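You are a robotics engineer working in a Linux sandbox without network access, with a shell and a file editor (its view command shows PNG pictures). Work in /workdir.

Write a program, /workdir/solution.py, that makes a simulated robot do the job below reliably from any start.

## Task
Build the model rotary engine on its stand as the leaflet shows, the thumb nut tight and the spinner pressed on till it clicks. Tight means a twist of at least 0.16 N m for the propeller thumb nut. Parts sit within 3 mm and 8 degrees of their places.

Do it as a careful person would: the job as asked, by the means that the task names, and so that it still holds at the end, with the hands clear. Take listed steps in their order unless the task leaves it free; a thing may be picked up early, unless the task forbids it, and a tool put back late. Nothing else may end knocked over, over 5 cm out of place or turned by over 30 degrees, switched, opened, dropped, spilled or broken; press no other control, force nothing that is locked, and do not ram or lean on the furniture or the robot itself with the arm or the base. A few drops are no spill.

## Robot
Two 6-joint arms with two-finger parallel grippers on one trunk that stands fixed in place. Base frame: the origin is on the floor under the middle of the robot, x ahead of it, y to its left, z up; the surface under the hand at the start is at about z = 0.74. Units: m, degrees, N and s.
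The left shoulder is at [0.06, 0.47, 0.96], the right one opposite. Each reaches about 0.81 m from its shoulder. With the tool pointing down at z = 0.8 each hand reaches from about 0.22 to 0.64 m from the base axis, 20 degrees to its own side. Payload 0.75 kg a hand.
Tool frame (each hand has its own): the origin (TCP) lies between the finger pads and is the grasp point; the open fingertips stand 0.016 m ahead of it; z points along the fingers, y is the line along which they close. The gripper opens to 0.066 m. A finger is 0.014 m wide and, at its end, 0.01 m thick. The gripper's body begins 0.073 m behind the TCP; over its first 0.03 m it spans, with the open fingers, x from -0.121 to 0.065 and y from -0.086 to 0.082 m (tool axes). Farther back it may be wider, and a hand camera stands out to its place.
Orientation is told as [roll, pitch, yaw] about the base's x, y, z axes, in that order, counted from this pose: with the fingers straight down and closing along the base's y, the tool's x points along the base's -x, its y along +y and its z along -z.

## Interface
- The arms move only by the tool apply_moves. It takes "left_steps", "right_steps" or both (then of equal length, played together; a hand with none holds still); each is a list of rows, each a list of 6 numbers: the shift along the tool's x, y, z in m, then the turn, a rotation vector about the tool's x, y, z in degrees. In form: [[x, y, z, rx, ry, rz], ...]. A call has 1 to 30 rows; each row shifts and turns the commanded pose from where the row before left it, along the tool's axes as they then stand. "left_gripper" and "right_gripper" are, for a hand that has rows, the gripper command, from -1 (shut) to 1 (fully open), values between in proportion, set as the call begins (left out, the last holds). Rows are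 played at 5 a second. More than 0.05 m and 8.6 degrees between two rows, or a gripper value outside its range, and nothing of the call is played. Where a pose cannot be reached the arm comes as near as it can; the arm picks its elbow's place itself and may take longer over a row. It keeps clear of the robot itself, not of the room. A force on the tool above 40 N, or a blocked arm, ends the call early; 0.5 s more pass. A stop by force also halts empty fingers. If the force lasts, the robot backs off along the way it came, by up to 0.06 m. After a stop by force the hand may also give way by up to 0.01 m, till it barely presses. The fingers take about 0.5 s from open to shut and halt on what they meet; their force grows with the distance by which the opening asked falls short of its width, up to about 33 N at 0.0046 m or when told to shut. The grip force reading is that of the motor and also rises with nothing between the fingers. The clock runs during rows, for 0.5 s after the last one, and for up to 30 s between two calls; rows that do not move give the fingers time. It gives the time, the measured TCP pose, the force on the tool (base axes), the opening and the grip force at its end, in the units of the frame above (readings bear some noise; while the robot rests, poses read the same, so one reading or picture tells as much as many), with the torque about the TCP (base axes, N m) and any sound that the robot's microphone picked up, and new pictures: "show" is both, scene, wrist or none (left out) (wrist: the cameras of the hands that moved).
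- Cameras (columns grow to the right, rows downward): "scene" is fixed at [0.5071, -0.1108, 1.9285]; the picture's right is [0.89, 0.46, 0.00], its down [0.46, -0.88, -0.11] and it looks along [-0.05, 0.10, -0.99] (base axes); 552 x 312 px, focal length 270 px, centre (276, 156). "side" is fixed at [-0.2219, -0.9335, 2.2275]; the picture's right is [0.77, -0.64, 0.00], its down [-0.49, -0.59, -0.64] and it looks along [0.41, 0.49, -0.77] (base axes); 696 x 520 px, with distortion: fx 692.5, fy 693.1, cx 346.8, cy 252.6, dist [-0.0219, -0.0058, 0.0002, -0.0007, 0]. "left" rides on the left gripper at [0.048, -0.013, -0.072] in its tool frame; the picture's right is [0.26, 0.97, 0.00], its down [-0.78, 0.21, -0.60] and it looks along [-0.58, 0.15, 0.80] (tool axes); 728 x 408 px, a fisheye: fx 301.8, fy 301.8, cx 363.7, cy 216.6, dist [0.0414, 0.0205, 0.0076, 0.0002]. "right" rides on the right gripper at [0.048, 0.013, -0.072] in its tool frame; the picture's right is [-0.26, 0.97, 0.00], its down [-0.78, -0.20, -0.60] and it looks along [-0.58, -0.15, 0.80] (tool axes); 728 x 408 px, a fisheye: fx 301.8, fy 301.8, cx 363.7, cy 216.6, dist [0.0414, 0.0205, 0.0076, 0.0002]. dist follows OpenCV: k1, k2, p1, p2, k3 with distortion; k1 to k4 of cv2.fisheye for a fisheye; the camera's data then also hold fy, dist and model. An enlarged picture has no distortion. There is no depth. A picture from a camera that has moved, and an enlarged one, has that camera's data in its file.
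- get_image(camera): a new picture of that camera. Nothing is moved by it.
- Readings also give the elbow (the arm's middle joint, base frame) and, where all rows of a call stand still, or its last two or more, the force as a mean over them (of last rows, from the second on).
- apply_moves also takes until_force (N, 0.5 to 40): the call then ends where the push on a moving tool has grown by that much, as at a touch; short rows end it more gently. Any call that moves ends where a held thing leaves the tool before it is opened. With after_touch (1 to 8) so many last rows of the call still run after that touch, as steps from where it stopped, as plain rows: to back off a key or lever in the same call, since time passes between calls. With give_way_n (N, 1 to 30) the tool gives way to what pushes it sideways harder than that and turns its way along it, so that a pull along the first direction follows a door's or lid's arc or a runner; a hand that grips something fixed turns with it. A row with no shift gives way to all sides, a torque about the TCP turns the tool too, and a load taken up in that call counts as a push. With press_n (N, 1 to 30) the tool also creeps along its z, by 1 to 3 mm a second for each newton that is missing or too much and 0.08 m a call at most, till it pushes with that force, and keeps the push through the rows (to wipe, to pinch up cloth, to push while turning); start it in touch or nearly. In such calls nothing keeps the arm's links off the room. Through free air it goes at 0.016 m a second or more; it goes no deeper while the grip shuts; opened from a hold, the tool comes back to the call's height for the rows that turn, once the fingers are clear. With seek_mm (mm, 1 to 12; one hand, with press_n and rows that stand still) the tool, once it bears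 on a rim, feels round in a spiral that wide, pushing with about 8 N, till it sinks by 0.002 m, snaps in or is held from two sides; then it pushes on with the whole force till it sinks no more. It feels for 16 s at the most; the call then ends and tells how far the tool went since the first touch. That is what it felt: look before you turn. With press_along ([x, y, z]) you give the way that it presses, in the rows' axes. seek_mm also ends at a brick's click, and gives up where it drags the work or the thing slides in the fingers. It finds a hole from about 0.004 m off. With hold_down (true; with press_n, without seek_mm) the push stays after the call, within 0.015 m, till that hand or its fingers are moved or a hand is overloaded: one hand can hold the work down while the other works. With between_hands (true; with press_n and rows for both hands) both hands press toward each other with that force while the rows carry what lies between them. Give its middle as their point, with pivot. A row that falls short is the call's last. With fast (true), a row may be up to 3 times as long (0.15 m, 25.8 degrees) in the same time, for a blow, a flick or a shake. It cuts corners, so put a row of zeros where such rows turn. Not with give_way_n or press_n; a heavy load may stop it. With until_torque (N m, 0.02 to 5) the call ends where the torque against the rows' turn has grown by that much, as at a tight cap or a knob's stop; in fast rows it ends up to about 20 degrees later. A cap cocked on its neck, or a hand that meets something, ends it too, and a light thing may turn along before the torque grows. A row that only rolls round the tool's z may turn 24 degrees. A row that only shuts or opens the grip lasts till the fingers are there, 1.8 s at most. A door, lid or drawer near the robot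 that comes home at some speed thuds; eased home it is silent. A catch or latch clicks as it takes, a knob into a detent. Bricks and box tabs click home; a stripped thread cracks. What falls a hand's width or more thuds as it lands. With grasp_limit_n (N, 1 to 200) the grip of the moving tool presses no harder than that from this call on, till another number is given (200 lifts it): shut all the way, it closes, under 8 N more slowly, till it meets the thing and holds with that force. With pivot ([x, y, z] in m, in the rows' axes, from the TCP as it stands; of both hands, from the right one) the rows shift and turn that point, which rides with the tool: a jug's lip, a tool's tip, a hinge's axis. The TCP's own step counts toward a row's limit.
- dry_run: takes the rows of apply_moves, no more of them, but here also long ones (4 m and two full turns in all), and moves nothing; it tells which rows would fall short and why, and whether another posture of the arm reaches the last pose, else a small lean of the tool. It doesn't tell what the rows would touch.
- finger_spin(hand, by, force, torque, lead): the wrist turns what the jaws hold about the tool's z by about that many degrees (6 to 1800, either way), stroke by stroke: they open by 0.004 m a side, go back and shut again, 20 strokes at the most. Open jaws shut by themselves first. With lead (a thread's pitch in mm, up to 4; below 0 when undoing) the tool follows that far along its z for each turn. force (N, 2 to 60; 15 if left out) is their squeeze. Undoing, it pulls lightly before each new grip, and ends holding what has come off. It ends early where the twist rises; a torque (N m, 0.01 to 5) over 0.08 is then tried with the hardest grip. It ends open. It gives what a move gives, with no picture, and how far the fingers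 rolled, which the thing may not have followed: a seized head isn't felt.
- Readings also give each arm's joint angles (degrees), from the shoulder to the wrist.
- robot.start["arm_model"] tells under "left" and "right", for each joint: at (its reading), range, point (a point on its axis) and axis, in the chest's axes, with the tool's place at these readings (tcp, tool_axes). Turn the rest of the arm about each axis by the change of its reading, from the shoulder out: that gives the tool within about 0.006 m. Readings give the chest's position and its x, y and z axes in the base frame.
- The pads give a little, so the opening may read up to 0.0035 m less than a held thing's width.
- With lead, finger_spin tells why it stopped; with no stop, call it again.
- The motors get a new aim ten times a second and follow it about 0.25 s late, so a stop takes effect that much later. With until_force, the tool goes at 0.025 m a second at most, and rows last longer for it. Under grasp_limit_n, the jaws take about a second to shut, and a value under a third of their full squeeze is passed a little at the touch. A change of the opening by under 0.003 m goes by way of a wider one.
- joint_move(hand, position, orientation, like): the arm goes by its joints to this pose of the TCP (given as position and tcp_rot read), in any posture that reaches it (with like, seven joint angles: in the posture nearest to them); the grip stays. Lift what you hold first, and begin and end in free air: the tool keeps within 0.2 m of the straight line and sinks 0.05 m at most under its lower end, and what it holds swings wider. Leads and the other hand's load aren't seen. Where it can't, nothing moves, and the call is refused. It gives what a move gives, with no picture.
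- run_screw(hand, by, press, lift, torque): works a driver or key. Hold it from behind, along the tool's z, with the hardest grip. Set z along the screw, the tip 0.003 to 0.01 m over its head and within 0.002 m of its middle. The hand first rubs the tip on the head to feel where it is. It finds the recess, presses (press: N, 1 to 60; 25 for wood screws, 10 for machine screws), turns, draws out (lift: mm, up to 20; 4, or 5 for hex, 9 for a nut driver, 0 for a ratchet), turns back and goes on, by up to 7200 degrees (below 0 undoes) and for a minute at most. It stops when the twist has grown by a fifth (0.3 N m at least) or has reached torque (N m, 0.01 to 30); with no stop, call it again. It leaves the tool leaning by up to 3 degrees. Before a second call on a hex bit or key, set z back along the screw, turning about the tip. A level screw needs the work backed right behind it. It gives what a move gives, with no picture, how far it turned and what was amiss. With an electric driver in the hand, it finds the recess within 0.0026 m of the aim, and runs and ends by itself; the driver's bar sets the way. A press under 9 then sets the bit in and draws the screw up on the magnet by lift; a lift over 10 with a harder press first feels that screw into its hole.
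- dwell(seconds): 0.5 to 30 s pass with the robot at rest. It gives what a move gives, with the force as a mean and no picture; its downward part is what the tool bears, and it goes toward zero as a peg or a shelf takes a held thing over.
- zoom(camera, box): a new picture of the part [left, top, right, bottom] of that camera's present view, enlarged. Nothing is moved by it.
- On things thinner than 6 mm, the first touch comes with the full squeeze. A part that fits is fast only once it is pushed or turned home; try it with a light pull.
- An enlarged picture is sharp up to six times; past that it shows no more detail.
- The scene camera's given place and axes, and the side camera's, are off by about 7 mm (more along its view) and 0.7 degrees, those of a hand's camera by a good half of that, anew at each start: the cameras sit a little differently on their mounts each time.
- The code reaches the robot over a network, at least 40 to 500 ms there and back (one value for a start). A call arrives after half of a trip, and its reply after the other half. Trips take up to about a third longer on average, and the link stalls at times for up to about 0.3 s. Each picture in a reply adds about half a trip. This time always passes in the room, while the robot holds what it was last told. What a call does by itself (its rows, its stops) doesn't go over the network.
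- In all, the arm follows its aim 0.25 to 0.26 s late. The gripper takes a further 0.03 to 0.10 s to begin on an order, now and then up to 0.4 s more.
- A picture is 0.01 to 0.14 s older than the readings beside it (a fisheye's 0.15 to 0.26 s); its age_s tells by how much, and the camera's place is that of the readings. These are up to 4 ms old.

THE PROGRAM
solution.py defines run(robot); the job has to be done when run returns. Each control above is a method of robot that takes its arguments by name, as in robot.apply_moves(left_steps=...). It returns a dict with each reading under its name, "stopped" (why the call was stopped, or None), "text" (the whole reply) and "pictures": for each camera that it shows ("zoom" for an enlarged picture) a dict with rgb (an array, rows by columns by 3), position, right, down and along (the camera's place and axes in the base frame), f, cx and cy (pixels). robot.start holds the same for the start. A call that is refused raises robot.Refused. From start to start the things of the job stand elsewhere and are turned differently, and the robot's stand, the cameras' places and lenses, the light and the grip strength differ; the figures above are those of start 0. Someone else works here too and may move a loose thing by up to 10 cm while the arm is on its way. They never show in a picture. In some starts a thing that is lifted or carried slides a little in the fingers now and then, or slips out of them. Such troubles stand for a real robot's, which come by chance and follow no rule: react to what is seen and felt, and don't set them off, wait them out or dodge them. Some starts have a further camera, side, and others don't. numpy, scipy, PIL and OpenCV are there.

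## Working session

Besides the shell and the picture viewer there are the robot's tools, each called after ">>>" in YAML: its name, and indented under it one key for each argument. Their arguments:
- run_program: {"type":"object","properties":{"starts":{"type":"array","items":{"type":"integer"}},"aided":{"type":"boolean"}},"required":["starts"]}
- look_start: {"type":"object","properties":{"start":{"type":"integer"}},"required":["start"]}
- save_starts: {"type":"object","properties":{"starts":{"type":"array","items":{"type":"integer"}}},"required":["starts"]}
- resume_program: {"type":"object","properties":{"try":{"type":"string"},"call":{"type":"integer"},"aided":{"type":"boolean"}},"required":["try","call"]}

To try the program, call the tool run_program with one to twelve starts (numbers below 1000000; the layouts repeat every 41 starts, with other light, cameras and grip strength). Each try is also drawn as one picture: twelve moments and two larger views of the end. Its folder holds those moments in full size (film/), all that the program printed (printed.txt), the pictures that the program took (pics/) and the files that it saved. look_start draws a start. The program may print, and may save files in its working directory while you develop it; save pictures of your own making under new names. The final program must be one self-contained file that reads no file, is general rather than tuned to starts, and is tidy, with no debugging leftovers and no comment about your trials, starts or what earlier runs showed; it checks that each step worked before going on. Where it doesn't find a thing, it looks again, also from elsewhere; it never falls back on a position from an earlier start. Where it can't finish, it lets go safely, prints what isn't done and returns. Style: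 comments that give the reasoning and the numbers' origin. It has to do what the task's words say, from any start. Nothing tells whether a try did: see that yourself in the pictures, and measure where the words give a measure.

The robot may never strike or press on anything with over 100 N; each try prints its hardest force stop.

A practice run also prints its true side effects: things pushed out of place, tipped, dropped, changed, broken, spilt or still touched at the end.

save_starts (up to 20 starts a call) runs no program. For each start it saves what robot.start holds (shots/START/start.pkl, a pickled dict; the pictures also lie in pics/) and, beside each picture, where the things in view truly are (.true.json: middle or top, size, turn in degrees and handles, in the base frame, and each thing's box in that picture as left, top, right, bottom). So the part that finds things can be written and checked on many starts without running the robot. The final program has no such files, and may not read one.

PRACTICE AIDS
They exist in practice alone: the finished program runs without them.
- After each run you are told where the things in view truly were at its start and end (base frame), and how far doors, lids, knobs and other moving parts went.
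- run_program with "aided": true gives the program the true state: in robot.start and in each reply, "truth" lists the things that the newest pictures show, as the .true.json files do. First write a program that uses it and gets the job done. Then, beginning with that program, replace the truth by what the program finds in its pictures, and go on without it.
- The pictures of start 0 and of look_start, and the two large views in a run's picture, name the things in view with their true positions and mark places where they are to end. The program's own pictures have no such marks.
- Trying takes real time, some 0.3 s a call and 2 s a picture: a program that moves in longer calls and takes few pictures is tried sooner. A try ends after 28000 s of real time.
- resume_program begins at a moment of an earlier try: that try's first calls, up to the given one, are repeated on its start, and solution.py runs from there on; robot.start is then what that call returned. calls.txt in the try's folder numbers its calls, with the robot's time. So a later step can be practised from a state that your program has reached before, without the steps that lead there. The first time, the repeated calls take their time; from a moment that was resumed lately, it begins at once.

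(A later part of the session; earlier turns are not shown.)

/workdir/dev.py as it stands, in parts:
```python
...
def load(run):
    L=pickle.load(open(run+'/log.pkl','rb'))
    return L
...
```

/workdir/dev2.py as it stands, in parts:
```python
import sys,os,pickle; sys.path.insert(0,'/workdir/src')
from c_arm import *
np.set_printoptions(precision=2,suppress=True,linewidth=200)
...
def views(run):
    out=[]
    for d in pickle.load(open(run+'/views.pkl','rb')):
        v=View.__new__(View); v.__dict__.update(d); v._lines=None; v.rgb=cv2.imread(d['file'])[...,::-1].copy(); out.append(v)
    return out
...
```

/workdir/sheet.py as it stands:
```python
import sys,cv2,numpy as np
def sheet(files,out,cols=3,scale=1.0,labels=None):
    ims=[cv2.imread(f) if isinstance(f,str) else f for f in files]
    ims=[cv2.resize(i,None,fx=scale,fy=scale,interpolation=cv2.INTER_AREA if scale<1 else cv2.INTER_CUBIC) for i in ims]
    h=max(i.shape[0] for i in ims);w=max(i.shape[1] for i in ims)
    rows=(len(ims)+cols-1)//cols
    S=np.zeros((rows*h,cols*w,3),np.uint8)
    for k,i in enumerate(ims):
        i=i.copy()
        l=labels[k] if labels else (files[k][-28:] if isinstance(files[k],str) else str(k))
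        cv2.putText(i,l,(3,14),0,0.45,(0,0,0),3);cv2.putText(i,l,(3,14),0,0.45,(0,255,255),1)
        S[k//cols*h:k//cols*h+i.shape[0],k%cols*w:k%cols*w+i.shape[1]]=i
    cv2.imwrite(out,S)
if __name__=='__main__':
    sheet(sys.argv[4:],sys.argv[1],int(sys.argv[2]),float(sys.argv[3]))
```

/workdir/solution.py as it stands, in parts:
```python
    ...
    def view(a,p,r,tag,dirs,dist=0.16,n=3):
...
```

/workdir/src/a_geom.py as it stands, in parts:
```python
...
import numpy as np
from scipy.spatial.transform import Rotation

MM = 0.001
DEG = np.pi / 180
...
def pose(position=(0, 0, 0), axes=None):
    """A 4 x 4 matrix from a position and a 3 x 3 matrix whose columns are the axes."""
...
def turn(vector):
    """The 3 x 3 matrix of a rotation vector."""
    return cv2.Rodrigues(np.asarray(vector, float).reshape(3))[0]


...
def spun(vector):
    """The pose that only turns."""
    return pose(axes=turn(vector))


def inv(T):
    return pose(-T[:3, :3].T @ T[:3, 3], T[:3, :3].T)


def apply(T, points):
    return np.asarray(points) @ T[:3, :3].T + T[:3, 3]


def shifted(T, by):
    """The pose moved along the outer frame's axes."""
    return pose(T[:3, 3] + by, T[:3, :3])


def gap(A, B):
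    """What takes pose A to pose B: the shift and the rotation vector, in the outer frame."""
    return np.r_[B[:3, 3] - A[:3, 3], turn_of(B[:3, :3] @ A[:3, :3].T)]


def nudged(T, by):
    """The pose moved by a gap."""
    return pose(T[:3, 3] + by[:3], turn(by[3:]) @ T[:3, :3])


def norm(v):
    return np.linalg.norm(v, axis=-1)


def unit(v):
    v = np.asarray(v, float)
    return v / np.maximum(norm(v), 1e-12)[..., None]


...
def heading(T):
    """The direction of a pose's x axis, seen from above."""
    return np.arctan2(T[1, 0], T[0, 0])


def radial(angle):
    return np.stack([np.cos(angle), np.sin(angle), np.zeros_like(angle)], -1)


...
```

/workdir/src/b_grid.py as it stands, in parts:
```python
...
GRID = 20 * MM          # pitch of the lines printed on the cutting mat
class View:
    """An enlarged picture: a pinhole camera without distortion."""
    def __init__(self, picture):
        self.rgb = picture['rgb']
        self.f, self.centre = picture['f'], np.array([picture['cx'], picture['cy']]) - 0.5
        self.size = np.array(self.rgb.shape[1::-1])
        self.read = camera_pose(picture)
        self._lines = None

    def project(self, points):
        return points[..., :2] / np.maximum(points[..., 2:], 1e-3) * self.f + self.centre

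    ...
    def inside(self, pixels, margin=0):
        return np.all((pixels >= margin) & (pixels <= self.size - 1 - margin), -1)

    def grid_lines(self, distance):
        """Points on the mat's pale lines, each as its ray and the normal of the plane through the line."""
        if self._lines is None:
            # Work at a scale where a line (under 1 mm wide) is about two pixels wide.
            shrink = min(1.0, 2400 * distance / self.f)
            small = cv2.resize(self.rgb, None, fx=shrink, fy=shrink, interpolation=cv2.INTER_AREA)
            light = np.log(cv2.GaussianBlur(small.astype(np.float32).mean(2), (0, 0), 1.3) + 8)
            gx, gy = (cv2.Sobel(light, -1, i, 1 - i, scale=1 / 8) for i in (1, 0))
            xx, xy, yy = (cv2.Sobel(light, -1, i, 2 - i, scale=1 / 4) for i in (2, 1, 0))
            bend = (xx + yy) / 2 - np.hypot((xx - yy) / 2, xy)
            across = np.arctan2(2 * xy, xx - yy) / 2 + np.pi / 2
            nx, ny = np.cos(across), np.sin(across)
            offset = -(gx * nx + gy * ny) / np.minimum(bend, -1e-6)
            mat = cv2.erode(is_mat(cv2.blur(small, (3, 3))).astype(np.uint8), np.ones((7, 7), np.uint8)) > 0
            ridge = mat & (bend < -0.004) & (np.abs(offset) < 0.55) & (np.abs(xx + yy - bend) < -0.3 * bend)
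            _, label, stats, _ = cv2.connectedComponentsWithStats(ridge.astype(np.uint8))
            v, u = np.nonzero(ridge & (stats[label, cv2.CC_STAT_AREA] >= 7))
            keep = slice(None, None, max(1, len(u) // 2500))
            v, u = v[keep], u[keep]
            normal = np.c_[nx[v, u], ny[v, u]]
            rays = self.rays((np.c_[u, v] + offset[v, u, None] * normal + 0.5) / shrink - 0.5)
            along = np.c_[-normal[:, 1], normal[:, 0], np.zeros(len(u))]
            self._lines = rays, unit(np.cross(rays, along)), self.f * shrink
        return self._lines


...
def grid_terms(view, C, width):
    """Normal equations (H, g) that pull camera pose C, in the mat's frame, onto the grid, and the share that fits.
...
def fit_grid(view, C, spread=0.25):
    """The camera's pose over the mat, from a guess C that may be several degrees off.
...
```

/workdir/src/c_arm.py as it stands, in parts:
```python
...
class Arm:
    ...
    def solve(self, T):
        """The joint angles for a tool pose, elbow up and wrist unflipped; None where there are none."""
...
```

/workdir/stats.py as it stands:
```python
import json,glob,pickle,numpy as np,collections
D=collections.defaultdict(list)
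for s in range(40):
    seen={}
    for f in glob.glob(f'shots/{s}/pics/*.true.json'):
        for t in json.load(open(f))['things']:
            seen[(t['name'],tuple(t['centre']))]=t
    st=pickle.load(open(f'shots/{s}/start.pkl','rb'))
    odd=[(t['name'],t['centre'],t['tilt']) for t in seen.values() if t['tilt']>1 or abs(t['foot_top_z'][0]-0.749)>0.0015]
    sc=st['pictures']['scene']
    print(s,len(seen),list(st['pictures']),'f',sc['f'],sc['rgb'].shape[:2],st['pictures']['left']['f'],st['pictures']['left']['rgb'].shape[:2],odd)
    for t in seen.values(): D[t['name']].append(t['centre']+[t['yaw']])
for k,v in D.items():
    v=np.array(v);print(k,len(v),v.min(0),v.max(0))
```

View /workdir/v/a.png

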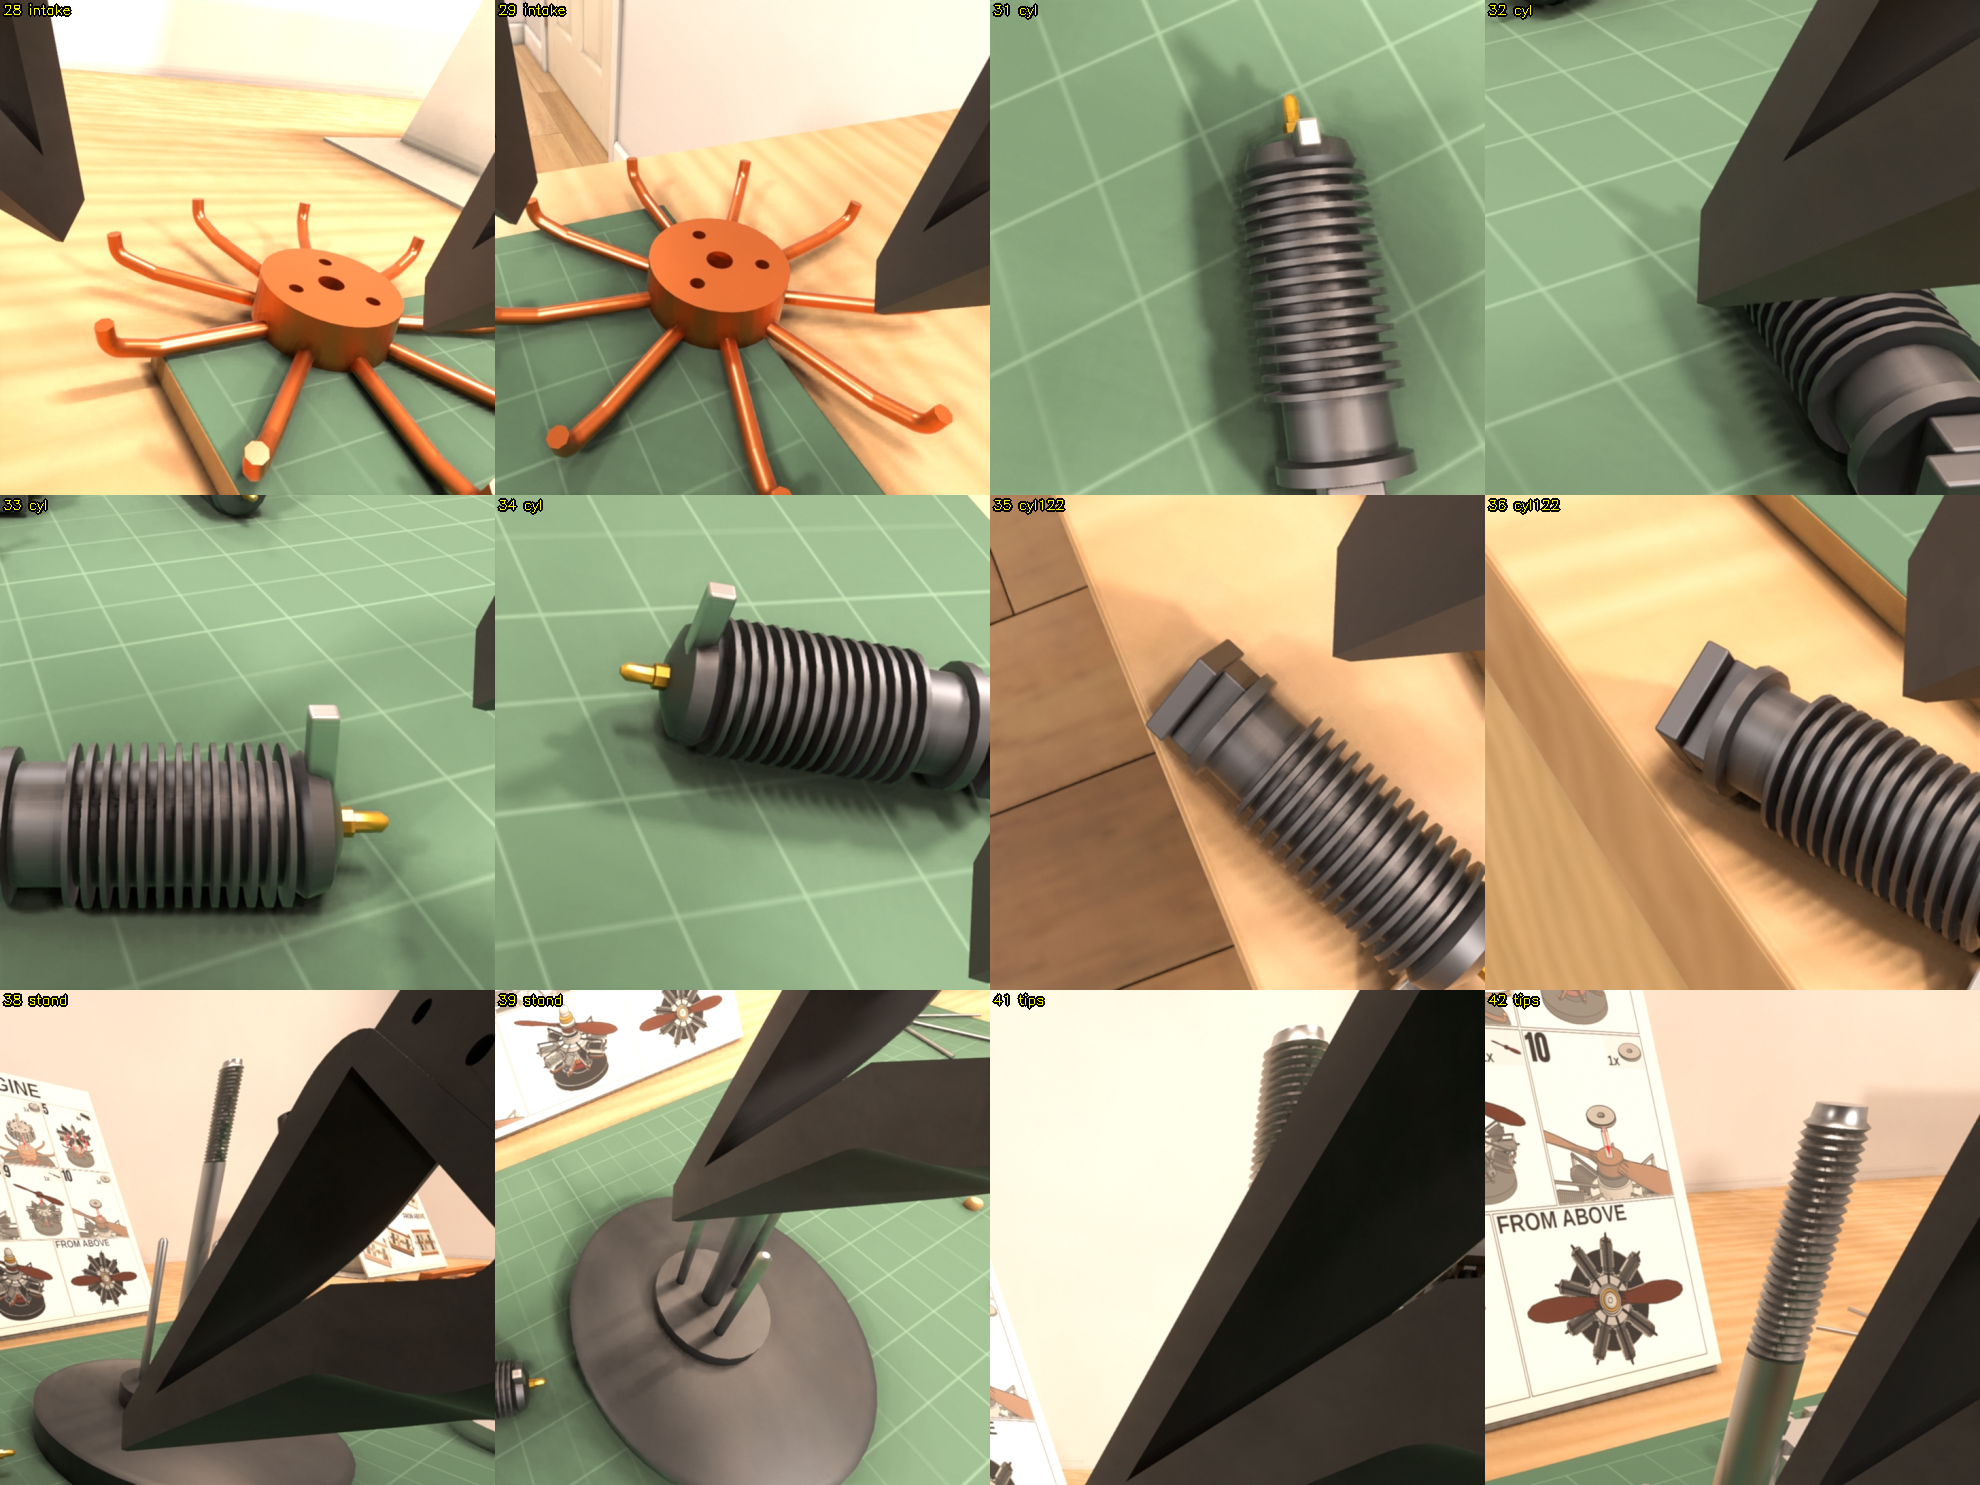

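```bash
cd /workdir; cat > src/d_shape.py <<'E'
from c_arm import *

# ---------------------------------------------------------------- edge models, and fitting them to pictures


def square_to(axis):
    """Two unit vectors square to an axis and to each other."""
    u = unit(np.cross(axis, Y if abs(axis[1]) < 0.9 else X))
    return u, np.cross(axis, u)


class Shape:
    """A thing as the camera sees it: its sharp edges, its round flanks, and convex solids that hide what is behind.

    The methods that build it take millimetres.
    """

    def __init__(self):
        self.points, self.tangents, self.weights = np.zeros((0, 3)), np.zeros((0, 3)), np.zeros(0)
        self.flanks = []        # both ends, both radii, weight
        self.solids = []        # planes (outward normal, offset), middle, radius

    def _edge(self, points, tangents, weight):
        self.points = np.r_[self.points, points * MM]
        self.tangents = np.r_[self.tangents, unit(tangents)]
        self.weights = np.r_[self.weights, np.full(len(points), weight)]

    def circle(self, centre, radius, axis=Z, weight=1.0, count=None):
        count = count or int(np.clip(4 * radius, 16, 120))
        u, v = square_to(axis)
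        a = (np.arange(count)[:, None] + 0.5) * 2 * np.pi / count
        self._edge(centre + radius * (u * np.cos(a) + v * np.sin(a)), v * np.cos(a) - u * np.sin(a), weight)

    def lines(self, corners, closed=False, weight=1.0, spacing=1.2):
        corners = np.asarray(corners, float)
        for a, b in zip(corners, np.roll(corners, -1, 0) if closed else corners[1:]):
            count = max(1, int(norm(b - a) / spacing))
            self._edge(a + np.outer((np.arange(count) + 0.5) / count, b - a), np.tile(b - a, (count, 1)), weight)

    def solid(self, corners):
        corners = np.asarray(corners, float) * MM
        planes = np.unique(np.round(ConvexHull(corners).equations, 6), axis=0)
        middle = (corners.min(0) + corners.max(0)) / 2
        self.solids.append((planes, middle, norm(corners - middle).max()))

    def round(self, a, b, radius, radius_b=None, rims=(1.0, 1.0), flank=1.0, solid=True):
        """A cylinder or cone from a to b; rims and flank are the weights of its edges."""
        a, b = np.asarray(a, float), np.asarray(b, float)
        radii, axis = (radius, radius if radius_b is None else radius_b), unit(b - a)
        for end, r, weight in zip((a, b), radii, rims):
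            if weight:
                self.circle(end, r, axis, weight)
        if flank:
            self.flanks.append((a * MM, b * MM, radii[0] * MM, radii[1] * MM, flank))
        if solid:
            u, v = square_to(axis)
            angles = np.linspace(0, 2 * np.pi, 8 if radius < 5 else 16 if radius < 15 else 32, endpoint=False)[:, None]
            ring = u * np.cos(angles) + v * np.sin(angles)
            self.solid(np.r_[a + radii[0] * ring, b + radii[1] * ring])

    def block(self, low, high, weight=1.0):
        corners = np.array([[x, y, z] for x in (low[0], high[0]) for y in (low[1], high[1]) for z in (low[2], high[2])])
        for i in range(8):
            for bit in (1, 2, 4):
                if weight and not i & bit:
                    self.lines(corners[[i, i | bit]], weight=weight)
        self.solid(corners)

    def add(self, other, T=np.eye(4), edges=True):
        """Takes in another shape at a pose; without its edges it only hides things."""
        R = T[:3, :3]
        if edges:
            self.points = np.r_[self.points, apply(T, other.points)]
            self.tangents = np.r_[self.tangents, other.tangents @ R.T]
            self.weights = np.r_[self.weights, other.weights]
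            self.flanks += [(apply(T, a), apply(T, b), *rest) for a, b, *rest in other.flanks]
        for planes, middle, radius in other.solids:
            normals = planes[:, :3] @ R.T
            self.solids.append((np.c_[normals, planes[:, 3] - normals @ T[:3, 3]], apply(T, middle), radius))
        return self

    def outline(self, eye):
        """Points, tangents and weights of all edges, with the flanks as they are seen from a point."""
        points, tangents, weights = [self.points], [self.tangents], [self.weights]
        for a, b, ra, rb, weight in self.flanks:
            length = norm(b - a)
            axis = (b - a) / length
            height = (eye - a) @ axis
            out = eye - a - height * axis
            cosine = (ra + (rb - ra) * height / length) / max(norm(out), 1e-6)
            if abs(cosine) < 0.95:
                count = int(np.clip(length / (1.5 * MM), 2, 24))
                for sign in (1, -1):
                    n = cosine * unit(out) + sign * np.sqrt(1 - cosine ** 2) * np.cross(axis, unit(out))
                    run = b + rb * n - a - ra * n
                    points.append(a + ra * n + np.outer((np.arange(count) + 0.5) / count, run))
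                    tangents.append(np.tile(unit(run), (count, 1)))
                    weights.append(np.full(count, weight))
        return np.concatenate(points), np.concatenate(tangents), np.concatenate(weights)

    def hides(self, points, eye, grown=-0.12 * MM):
        """Which points are hidden from the eye by the solids, each grown by a margin."""
        hidden = np.zeros(len(points), bool)
        to_eye = eye - points
        way = unit(to_eye)
        for planes, middle, radius in self.solids:
            near = np.nonzero(~hidden & (norm(np.cross(middle - points, way)) < radius + grown))[0]
            if len(near):
                start = points[near] @ planes[:, :3].T + planes[:, 3] - grown
                rate = to_eye[near] @ planes[:, :3].T
                cut = -start / np.where(np.abs(rate) < 1e-12, 1e-12, rate)
                enters, leaves = np.where(rate < 0, cut, 0).max(1), np.where(rate >= 0, cut, 1).min(1)
                hidden[near] = np.maximum(enters, 0) < np.minimum(leaves, 1)
        return hidden


def seen_edges(view, shape, T, cover=None):
    """The edges of a shape at pose T in the camera's frame that the picture can show.

    cover is a shape in the camera's frame that may hide some of them.
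    """
    eye = inv(T)[:3, 3]
    points, tangents, weights = shape.outline(eye)
    keep = np.nonzero(view.inside(view.project(apply(T, points)), 3) & (apply(T, points)[:, 2] > 0.02)
                      & (norm(np.cross(tangents, unit(points - eye))) > 0.2))[0]
    keep = keep[~shape.hides(points[keep], eye)]
    if cover is not None:
        keep = keep[~cover.hides(apply(T, points[keep]), np.zeros(3), 0.0)]
    return points[keep], tangents[keep], weights[keep]


def edge_pixels(view, T, points, tangents):
    """The edge points in the picture, and the unit normals of the edges there."""
    p = apply(T, points)
    pixels = view.project(p)
    along = unit(view.project(p + 1e-4 * tangents @ T[:3, :3].T) - pixels)
    return pixels, along[:, ::-1] * [-1, 1]


def edges_near(view, pixels, normals, reach):
    """For each point, the offsets and strengths (0 to 1) of up to three edges within reach along its normal."""
    level = int(np.clip(np.log2(reach / 6), 0, 3))
    scale, steps = 2 ** level, int(np.ceil(reach / 2 ** level)) + 1
    grid = ((pixels + 0.5) / scale - 0.5)[:, None] + normals[:, None] * np.arange(-steps, steps + 1)[:, None]
    gx, gy = (cv2.remap(g, grid.astype(np.float32), None, cv2.INTER_LINEAR) for g in view.slopes(level))
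    nx, ny = normals.T[:, :, None, None]
    across, along = norm(gx * nx + gy * ny), norm(gy * nx - gx * ny)
    left, middle, right = across[:, :-2], across[:, 1:-1], across[:, 2:]
    peak = (middle > left) & (middle >= right) & (along[:, 1:-1] < 0.6 * middle)
    strength = np.where(peak, middle ** 2 / (middle ** 2 + EDGE_SLOPE ** 2), 0)
    offset = np.arange(1 - steps, steps) + 0.5 * (left - right) / np.minimum(left - 2 * middle + right, -1e-9)
    best = np.argsort(-strength, 1)[:, :3]
    return np.take_along_axis(offset, best, 1) * scale, np.take_along_axis(strength, best, 1)


EDGE_SLOPE = 0.03       # change of log brightness per pixel at which an edge counts half


def edge_terms(view, T, edges, found, width):
    """Normal equations that pull a shape at T (camera frame) onto the edges found, and the weight that fits."""
    points, _, weights = edges
    pixels, normals, offsets, strengths = found
    p = apply(T, points)
    misses = np.sum((view.project(p) - pixels) * normals, 1)[:, None] - offsets
    votes = strengths / (1 + (misses / width) ** 2) ** 2
    best = np.argmax(votes, 1)[:, None]
    miss, vote = np.take_along_axis(misses, best, 1)[:, 0], np.take_along_axis(votes, best, 1)[:, 0] * weights
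    slope = np.c_[normals, -np.sum(normals * p[:, :2], 1) / p[:, 2]] * (view.f / p[:, 2:])
    J = np.c_[slope, np.cross(p - T[:3, 3], slope)]
    # Neighbouring points share their errors, so each counts as no better than a pixel.
    w = vote / max(width, 1.0) ** 2
    return (J.T * w) @ J, (J.T * w) @ miss, vote


def fit_shape(view, shape, T, spread, reach=3 * MM, cover=None, prior=None):
    """Refines the pose T of a shape in the camera's frame.

    spread is the 6 x 6 covariance of the prior (T unless given), reach how far off T may be.
    Returns the pose, the information that the picture gave, and the share of the edges that was found.
    """
    prior, firm = T if prior is None else prior, np.linalg.inv(spread)
    reach = max(reach * view.f / T[2, 3], 4.0)
    while True:
        edges = seen_edges(view, shape, T, cover)
        if len(edges[0]) < 12:
            return T, np.zeros((6, 6)), 0.0
        pixels, normals = edge_pixels(view, T, *edges[:2])
        found = (pixels, normals, *edges_near(view, pixels, normals, reach))
        for width in np.array([0.6, 0.45, 0.3, 0.25]) * reach:
            H, g, vote = edge_terms(view, T, edges, found, width)
            T = nudged(T, -np.linalg.solve(H + firm, g + firm @ gap(prior, T)))
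        if reach <= 4:
            return T, H, edge_terms(view, T, edges, found, 2.0)[2].sum() / edges[2].sum()
        reach = max(reach * 0.5, 4.0)


def spread_of(shift, lean, axes=np.eye(3)):
    """A pose covariance from spreads along and about three axes (the columns)."""
    B = np.kron(np.eye(2), axes)
    return B @ np.diag(np.r_[np.broadcast_to(shift, 3), np.broadcast_to(lean, 3)] ** 2) @ B.T
E
python3 - <<'E'
s=open('/workdir/src/a_geom.py').read()
s=s.replace("from scipy.spatial.transform","from scipy.spatial import ConvexHull\nfrom scipy.spatial.transform")
open('/workdir/src/a_geom.py','w').write(s)
s=open('/workdir/src/b_grid.py').read()
s=s.replace("        self._lines = None\n","        self._lines, self._slopes = None, {}\n",1)
s=s.replace("    def grid_lines(self",'''    def slopes(self, level):
        """The slopes of the log of each colour along columns and rows, in the picture halved so many times."""
        if level not in self._slopes:
            small = cv2.resize(self.rgb.astype(np.float32), None, fx=0.5 ** level, fy=0.5 ** level,
                               interpolation=cv2.INTER_AREA)
            light = np.log(cv2.GaussianBlur(small, (0, 0), 0.7 if level else 1.0) + 40)
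            self._slopes[level] = [cv2.Sobel(light, -1, i, 1 - i, scale=1 / 8) for i in (1, 0)]
        return self._slopes[level]

    def grid_lines(self''')
open('/workdir/src/b_grid.py','w').write(s)
s=open('/workdir/dev2.py').read()
s=s.replace("from c_arm import *","from d_shape import *").replace("v._lines=None;","v._lines=None; v._slopes={};")
s+='''
import json
def view_png(f):
    p=json.load(open(f[:-4]+'.json')); p['rgb']=cv2.imread(f)[...,::-1].copy(); return View(p)
def ortho(v,C,T,ur,vr,res=0.1):
    """resample plane z=0 of pose T (world) over ranges in mm, with ruler"""
    u=np.arange(ur[0],ur[1],res); w=np.arange(vr[1],vr[0],-res); G=np.stack(np.meshgrid(u,w),-1)
    P=np.concatenate([G*MM,np.zeros(G.shape[:2]+(1,))],-1); px=v.project(apply(inv(C)@T,P)).astype(np.float32)
    o=cv2.remap(v.rgb,px,None,cv2.INTER_CUBIC)[...,::-1].copy(); st=5 if ur[1]-ur[0]<90 else 10
    for a in range(int(np.ceil(ur[0]/st)*st),int(ur[1]),st):
        x=int((a-ur[0])/res); cv2.putText(o,str(a),(x-6,o.shape[0]-4),0,0.35,(0,255,255),1)
        for b in range(int(np.ceil(vr[0]/st)*st),int(vr[1]),st):
            y=int((vr[1]-b)/res); cv2.drawMarker(o,(x,y),(255,0,255),0,3); cv2.putText(o,str(b),(1,y+4),0,0.35,(0,255,255),1)
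    return o
def on_plane(v,C,px,z=0):
    d=v.rays(px)@C[:3,:3].T; return C[:3,3]+d*((z-C[2,3])/d[...,2])[...,None]
def overlay(v,items,cover=None,im=None):
    im=v.rgb[...,::-1].copy() if im is None else im
    for k,(sh,T) in enumerate(items):
        e=seen_edges(v,sh,T,cover)
        if not len(e[0]): continue
        px,n=edge_pixels(v,T,*e[:2]); off,st=edges_near(v,px,n,4); ok=(st/(1+(off/2)**2)**2).max(1)>0.35
        for p,o in zip(px,ok): cv2.circle(im,tuple(np.int32(np.round(p*16))),20,[(255,255,0),(255,0,255),(0,255,255)][k%3] if o else (0,0,255),-1,cv2.LINE_AA,4)
    return im
'''
open('/workdir/dev2.py','w').write(s)
E
cat > m1.py <<'E'
from dev2 import *
from sheet import sheet
M=pose([0,0,0.749])
SV={k:view_png('runs/003_start3/pics/%03d_zoom.png'%k) for k in (1,7,8,9,10,11,12)}
C0=inv(M)@SV[7].read
# joint fit of the side camera over all its zooms, started from the wrist-calibrated frame
C=C0
for k in (1,7,12):
    c=fit_grid(SV[k],C,0.03); print(k,None if c is None else (gap(C0,c)[:3]/MM,gap(C0,c)[3:]/DEG,SV[k].grid_quality[0]))
# put the guess on known things first
known=[(SV[8],(1040-696,210),[0.585,-0.149,0.020]),(SV[9],(1752-1392,260),[0.415,-0.125,0.010]),(SV[10],(349,760-517),[0.649,-0.344,0.014]),(SV[11],(1012-696,735-517),[0.645,0.398,0.016])]
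for it in range(8):
    J=[];r=[]
    for v,px,P in known:
        f=lambda c: v.project(apply(inv(c),np.array(P)))-px
        r.append(f(C)); J.append(np.array([(f(nudged(C,np.eye(6)[i]*1e-6))-f(C))/1e-6 for i in range(6)]).T)
    J=np.concatenate(J);r=np.concatenate(r); W=np.diag(1/np.r_[[0.007]*3,[0.012]*3]**2)
    C=nudged(C,-np.linalg.solve(J.T@J/4+W,J.T@r/4+W@gap(C0,C)))
print(gap(C0,C)[:3]/MM,gap(C0,C)[3:]/DEG,r)
# grid phase
rays,pl,f=SV[12].grid_lines(0.7); d=rays@C[:3,:3].T; P=C[:3,3]-d*(C[2,3]/d[:,2])[:,None]; n=pl@C[:3,:3].T; ax=np.abs(n[:,0])<np.abs(n[:,1])
ph=[np.angle(np.exp(2j*np.pi*P[ax==a,a]/GRID).sum())/2/np.pi*GRID for a in (0,1)]; print('grid phase',np.array(ph)/MM)
C=shifted(C,-np.r_[ph,0])
for w in (6,4,3,2,1,1,0.7,0.5,0.5):
    T=[grid_terms(v,C,w) for k,v in SV.items() if k!=11]; C=nudged(C,-np.linalg.solve(sum(t[0] for t in T),sum(t[1] for t in T)))
print([round(t[2],2) for t in T],gap(C0,C)[:3]/MM,gap(C0,C)[3:]/DEG); np.save('side3.npy',C)
v=SV[7]; S=on_plane(v,C,[352,408],0); print(S/MM)
e=unit((C[:3,3]-S)*[1,1,0]); Tv=pose(S,np.c_[np.cross(Z,e),Z,e])
a=ortho(v,C,Tv,(-70,70),(-10,170),0.2)
v=SV[12]; p0=on_plane(v,C,[1490-1392,708-517],0.010); p1=on_plane(v,C,[1672-1392,710-517],0.010); print(norm(p1-p0)); x=unit(p1-p0)
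V=views('runs/006_start3')
b=ortho(v,C,pose(p0,np.c_[x,Z,np.cross(x,Z)]),(-8,62),(-15,25),0.1)
v=V[1]; Cw=fit_grid(v,v.pose); print(gap(v.pose,Cw)[:3]/MM if Cw is not None else None)
c=ortho(SV[8],C,pose(on_plane(SV[8],C,[344,210],0.02)),(-40,40),(-40,40),0.1)
cv2.imwrite('v/a.png',np.concatenate([a,np.pad(c,((0,100),(0,0),(0,0))),np.pad(b,((0,500),(0,0),(0,0)))],1))
E
python3 m1.py
```

```text
1 None
7 None
12 (array([-20.76,  -4.19,  -0.7 ]), array([ 0.02, -0.05,  0.07]), np.float64(0.9904635174096252))
[-9.1   1.63  2.81] [-0.21 -0.46 -0.11] [-5.08 -2.43  1.76  0.97  3.96  2.09  1.59  0.4 ]
grid phase [0.21 2.82]
[np.float64(0.99), np.float64(0.98), np.float64(0.97), np.float64(0.99), np.float64(1.0), np.float64(0.99)] [-0.88 -3.58 -1.56] [ 0.04 -0.06  0.06]
[499.48   1.58   0.  ]
0.06243636357291999
[-6.56 29.5   3.15]
```

View /workdir/v/a.png

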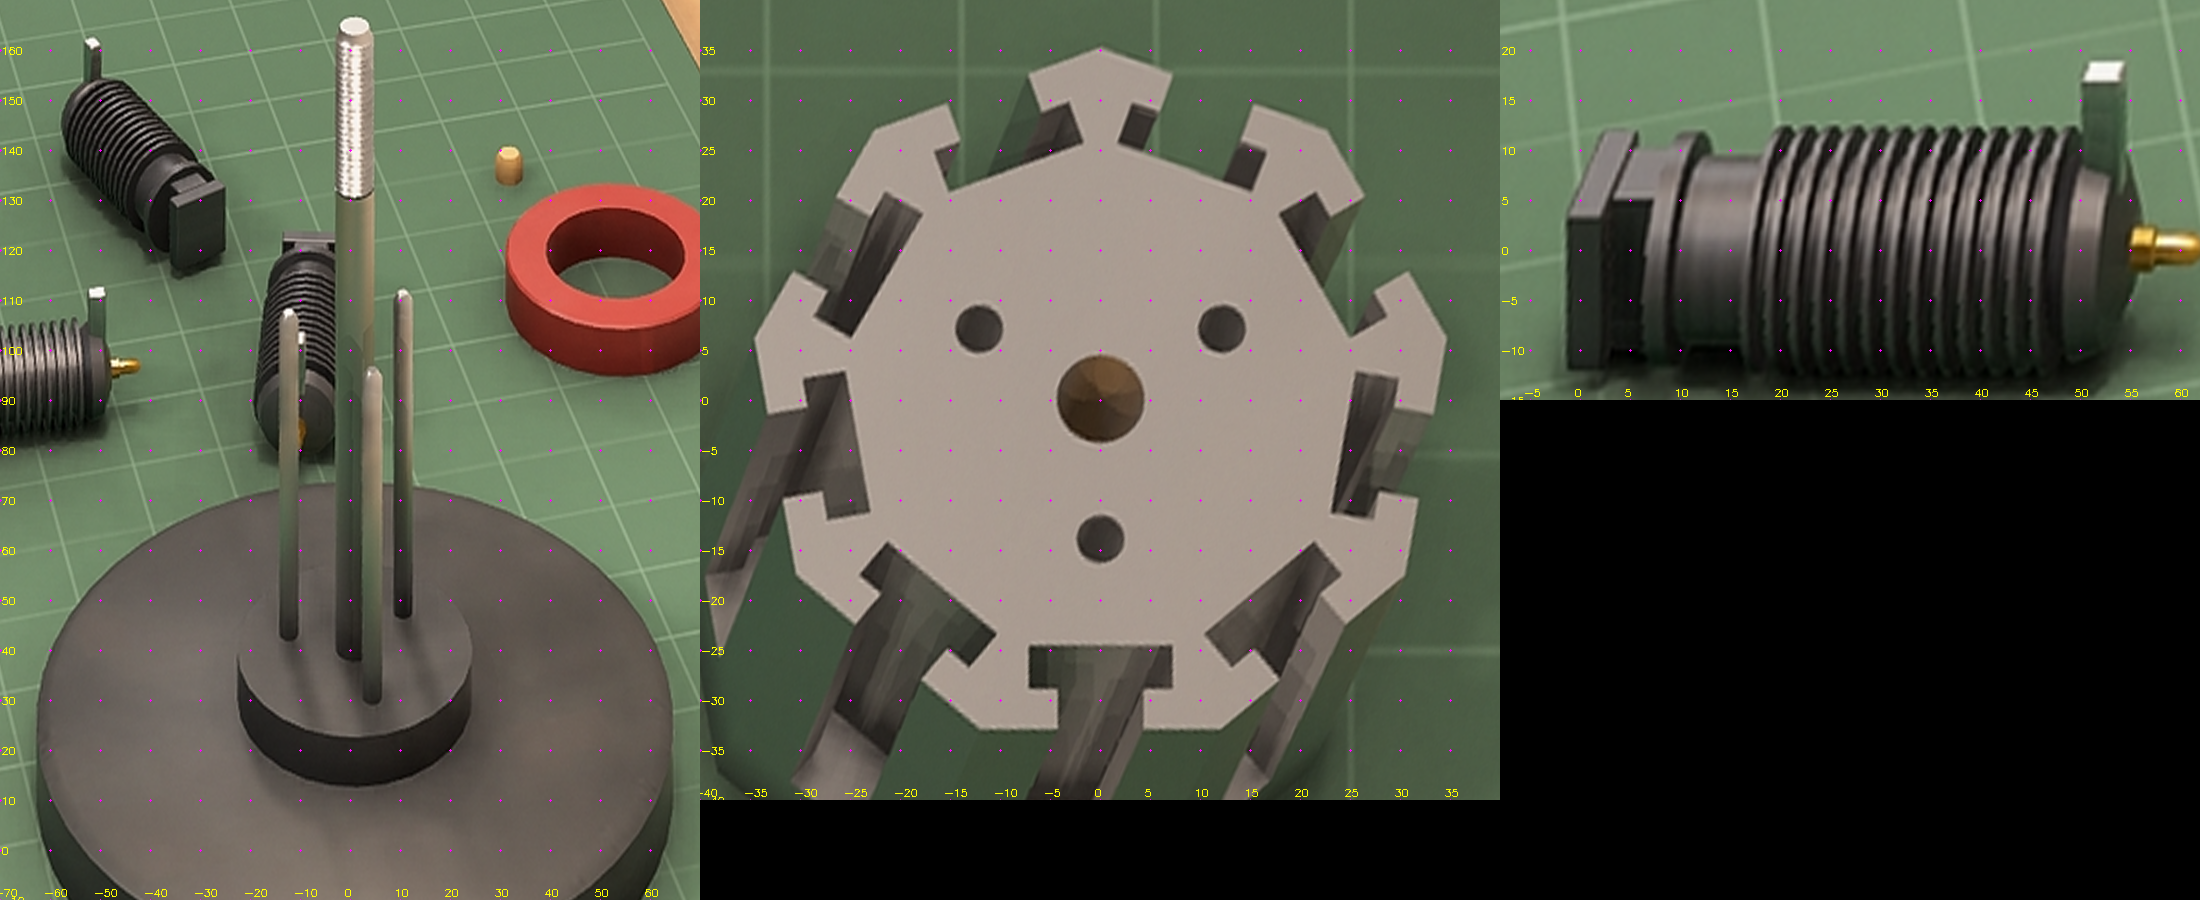

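```bash
cd /workdir; cat > dimfit.py <<'E'
from dev2 import *
from sheet import sheet
def dimfit(build,dims,obs,free,reach=(16,10,6,4,3,3),out='v/a.png',zfree=False,scale=0.8,cols=3):
    """obs: list of [view, C(world), T(world)]"""
    dims=dict(dims); names=list(free); nd=len(names); k=4 if zfree else 3
    for R in reach:
        sh=build(dims); alt=[build(dict(dims,**{n:dims[n]+0.001})) for n in names]
        rows=[]
        for o in obs:
            v,C,T=o; Tc=inv(C)@T; eye=inv(Tc)[:3,3]; P,t,w=sh.outline(eye)
            keep=np.nonzero(v.inside(v.project(apply(Tc,P)),3))[0]; keep=keep[~sh.hides(P[keep],eye)]
            px,n=edge_pixels(v,Tc,P[keep],t[keep]); off,st=edges_near(v,px,n,R)
            Jd=np.zeros((len(keep),nd))
            for j,a in enumerate(alt):
                Q=a.outline(eye)[0]
                if len(Q)==len(P): Jd[:,j]=np.clip(np.sum((v.project(apply(Tc,Q[keep]))-px)*n,1)/0.001,-60,60)
            Jp=np.array([np.sum((v.project(apply(inv(C)@nudged(T,np.eye(6)[i]*1e-6),P[keep]))-px)*n,1)/1e-6*s for i,s in ((0,MM),(1,MM),(5,DEG),(2,MM))[:k]]).T
            rows.append((Jd,Jp,off,st*w[keep,None]))
        J=np.zeros((sum(len(r[0]) for r in rows),nd+k*len(obs))); i=0
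        for m,r in enumerate(rows): J[i:i+len(r[0]),:nd]=r[0]; J[i:i+len(r[0]),nd+k*m:nd+k*m+k]=r[1]; i+=len(r[0])
        off=np.concatenate([r[2] for r in rows]); st=np.concatenate([r[3] for r in rows]); x=np.zeros(J.shape[1])
        for wd in np.array([0.6,0.5,0.4,0.3,0.3])*R:
            miss=(J@x)[:,None]-off; vo=st/(1+(miss/wd)**2)**2; b=vo.argmax(1); ii=np.arange(len(b)); w=vo[ii,b]/wd**2
            H=(J.T*w)@J+np.eye(len(x))*(2.0 if R>5 else 0.5); x=np.linalg.solve(H,(J.T*w)@off[ii,b])
        for j,n in enumerate(names): dims[n]+=x[j]
        for m,o in enumerate(obs):
            d=x[nd+k*m:nd+k*m+k]; o[2]=nudged(o[2],np.r_[d[0]*MM,d[1]*MM,d[3]*MM if zfree else 0,0,0,d[2]*DEG])
    sd=np.sqrt(np.diag(np.linalg.inv(H)))
    print(' '.join('%s=%.2f(%.2f)'%(n,dims[n],s) for n,s in zip(names,sd)),'fit %.2f'%(vo[ii,b].mean()))
    sh=build(dims); ims=[overlay(v,[(sh,inv(C)@T)]) for v,C,T in obs]
    if out: sheet(ims,out,cols,scale)
    return dims,ims
def start_pose(v,C,px,z,yaw=0): p=on_plane(v,C,px,z*MM); return pose([p[0],p[1],0],turn(Z*yaw))
def best_yaw(sh,v,C,T,period=120,n=40,reach=2*MM):
    res=[]
    for a in np.arange(n)*period/n*DEG:
        Tc=inv(C)@T@spun(Z*a); F,H,s=fit_shape(v,sh,Tc,spread_of([3*MM,3*MM,0.01*MM],[1e-4,1e-4,5*DEG],C[:3,:3].T),reach); res.append((s,C@F))
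    s,T=max(res,key=lambda r:r[0]); return pose([T[0,3],T[1,3],T[2,3]],turn(Z*heading(T)))
E
cat > m2.py <<'E'
from dimfit import *
SV={k:view_png('runs/003_start3/pics/%03d_zoom.png'%k) for k in (1,7,8,9,10,11,12)}; Cs=np.load('side3.npy'); V=views('runs/006_start3')
def W(i):
    C=fit_grid(V[i],V[i].pose,0.08); 
    if C is None: print('no grid',i); C=V[i].pose
    return V[i],C
def holes(s,d,z):
    s.circle([0,0,z],d['bore'])
    for k in range(3): s.circle(d['pr']*radial(k*120*DEG)+[0,0,z],d['hr'])
def case(d):
    s=Shape(); out=[]
    for k in range(9):
        R=turn(Z*k*40*DEG); a=d['flat']; half=a*np.tan(20*DEG)
        pts=np.array([[a,-half],[a,-d['nw']],[d['fo'],-d['nw']],[d['fo'],-d['fw']],[d['back'],-d['fw']],[d['back'],d['fw']],[d['fo'],d['fw']],[d['fo'],d['nw']],[a,d['nw']],[a,half]])
        s.lines(np.c_[pts,np.full(10,d['h'])]@R.T,spacing=1.01)
        s.lines(np.array([[a,-half,0],[a,half,0]])@R.T,weight=0.5)
        s.lines(np.array([[a,-d['nw'],d['h']],[a,-d['nw'],d['floor']],[a,d['nw'],d['floor']],[a,d['nw'],d['h']]])@R.T,weight=0.7,spacing=1.37)
    ring=d['flat']/np.cos(20*DEG)*radial((np.arange(9)*40+20)*DEG); s.solid(np.r_[ring,ring+[0,0,d['h']]])
    holes(s,d,d['h']); return s
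dc=dict(flat=32.9,nw=4.35,fo=28.8,fw=7.2,back=24.5,h=20,floor=3,bore=4.4,pr=14,hr=2.4)
obs=[]
for (v,C),px in (((SV[8],Cs),(344,210)),(W(0),(168/.45,185/.45)),(W(1),((480-328)/.45,192/.45))):
    obs.append([v,C,best_yaw(case(dc),v,C,start_pose(v,C,px,20))])
_,i1=dimfit(case,dc,obs,dc,reach=(6,4,3,3),out=None)
def cover(d):
    s=Shape(); s.round([0,0,0],[0,0,d['h']],d['R'],rims=(0.3,1)); holes(s,d,d['h'])
    for k in range(9): s.circle(d['br']*radial((k*40+d['ba'])*DEG)+[0,0,d['h']+d['bh']],d['bs'],weight=0.5)
    return s
dv=dict(h=10,R=33,bore=4.4,pr=14,hr=2.4,br=29,ba=20,bh=1.2,bs=1.7); obs=[]
for (v,C),px in (((SV[9],Cs),(360,260)),(W(2),((827-656)/.45,176/.45)),(W(3),((1181-984)/.45,170/.45))):
    obs.append([v,C,best_yaw(cover(dv),v,C,start_pose(v,C,px,10))])
_,i2=dimfit(cover,dv,obs,dv,out=None)
def stand(d):
    s=Shape(); s.round([0,0,0],[0,0,d['h']],d['R'],rims=(0.5,1)); s.round([0,0,d['h']],[0,0,d['H']],d['r'])
    s.round([0,0,d['H']],[0,0,d['top']-2],d['sr'],rims=(0.5,0)); s.round([0,0,d['top']-2],[0,0,d['top']],d['sr'],d['tr'],rims=(0,1)); s.circle([0,0,d['thr']],d['sr'])
    for k in range(3):
        p=d['pr']*radial(k*120*DEG); s.round(p+[0,0,d['H']],p+[0,0,d['rt']-2.5],d['rr'],rims=(0.5,0)); s.round(p+[0,0,d['rt']-2.5],p+[0,0,d['rt']],d['rr'],d['rtr'],rims=(0,1))
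    return s
ds=dict(h=14,R=62,H=24,r=23,top=150,sr=4,tr=2.9,thr=120,pr=14,rt=90,rr=2,rtr=1.0)
v=SV[7]; T=start_pose(v,Cs,(352,353),14)
for h,H in ((14,24),):
    ax=lambda px:(lambda d:Cs[2,3]+d[2]*norm((T[:3,3]-Cs[:3,3])[:2])/norm(d[:2]))(v.rays(px)@Cs[:3,:3].T)/MM
    print('heights',ax((352,325)),ax((344,44)),ax((346,121)))
    ds['H'],ds['top'],ds['thr']=ax((352,325)),ax((344,44)),ax((346,121))
    ds['rt']=ax((349,181)); print(ds)
obs=[[v,Cs,best_yaw(stand(ds),v,Cs,T)]]
ds,i3=dimfit(stand,ds,obs,ds,out=None); print(obs[0][2][:3,3]/MM,heading(obs[0][2])/DEG)
sheet(i1[:2]+i2[1:2]+i3,'v/a.png',2,0.9)
E
python3 m2.py
```

```text
no grid 0
no grid 1
flat=33.12(0.01) nw=4.28(0.01) fo=28.95(0.02) fw=7.15(0.01) back=24.69(0.01) h=19.85(0.02) floor=3.92(0.05) bore=4.33(0.02) pr=14.01(0.02) hr=2.32(0.02) fit 0.54
h=9.78(0.04) R=32.50(0.02) bore=4.35(0.02) pr=14.02(0.03) hr=2.36(0.02) br=28.17(0.04) ba=20.76(0.28) bh=1.23(0.04) bs=1.85(0.03) fit 0.35
heights 27.608761827439654 154.10727104121835 121.18395597112819
{'h': 14, 'R': 62, 'H': np.float64(27.608761827439654), 'r': 23, 'top': np.float64(154.10727104121835), 'sr': 4, 'tr': 2.9, 'thr': np.float64(121.18395597112819), 'pr': 14, 'rt': np.float64(94.63600119847592), 'rr': 2, 'rtr': 1.0}
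h=13.73(0.12) R=64.95(0.04) H=25.74(0.14) r=23.90(0.06) top=152.82(0.15) sr=4.00(0.06) tr=2.98(0.11) thr=120.60(0.23) pr=14.04(0.04) rt=92.61(0.13) rr=1.99(0.03) rtr=0.08(0.11) fit 0.63
[505.33  20.59  -0.  ] 29.838436364855554
```

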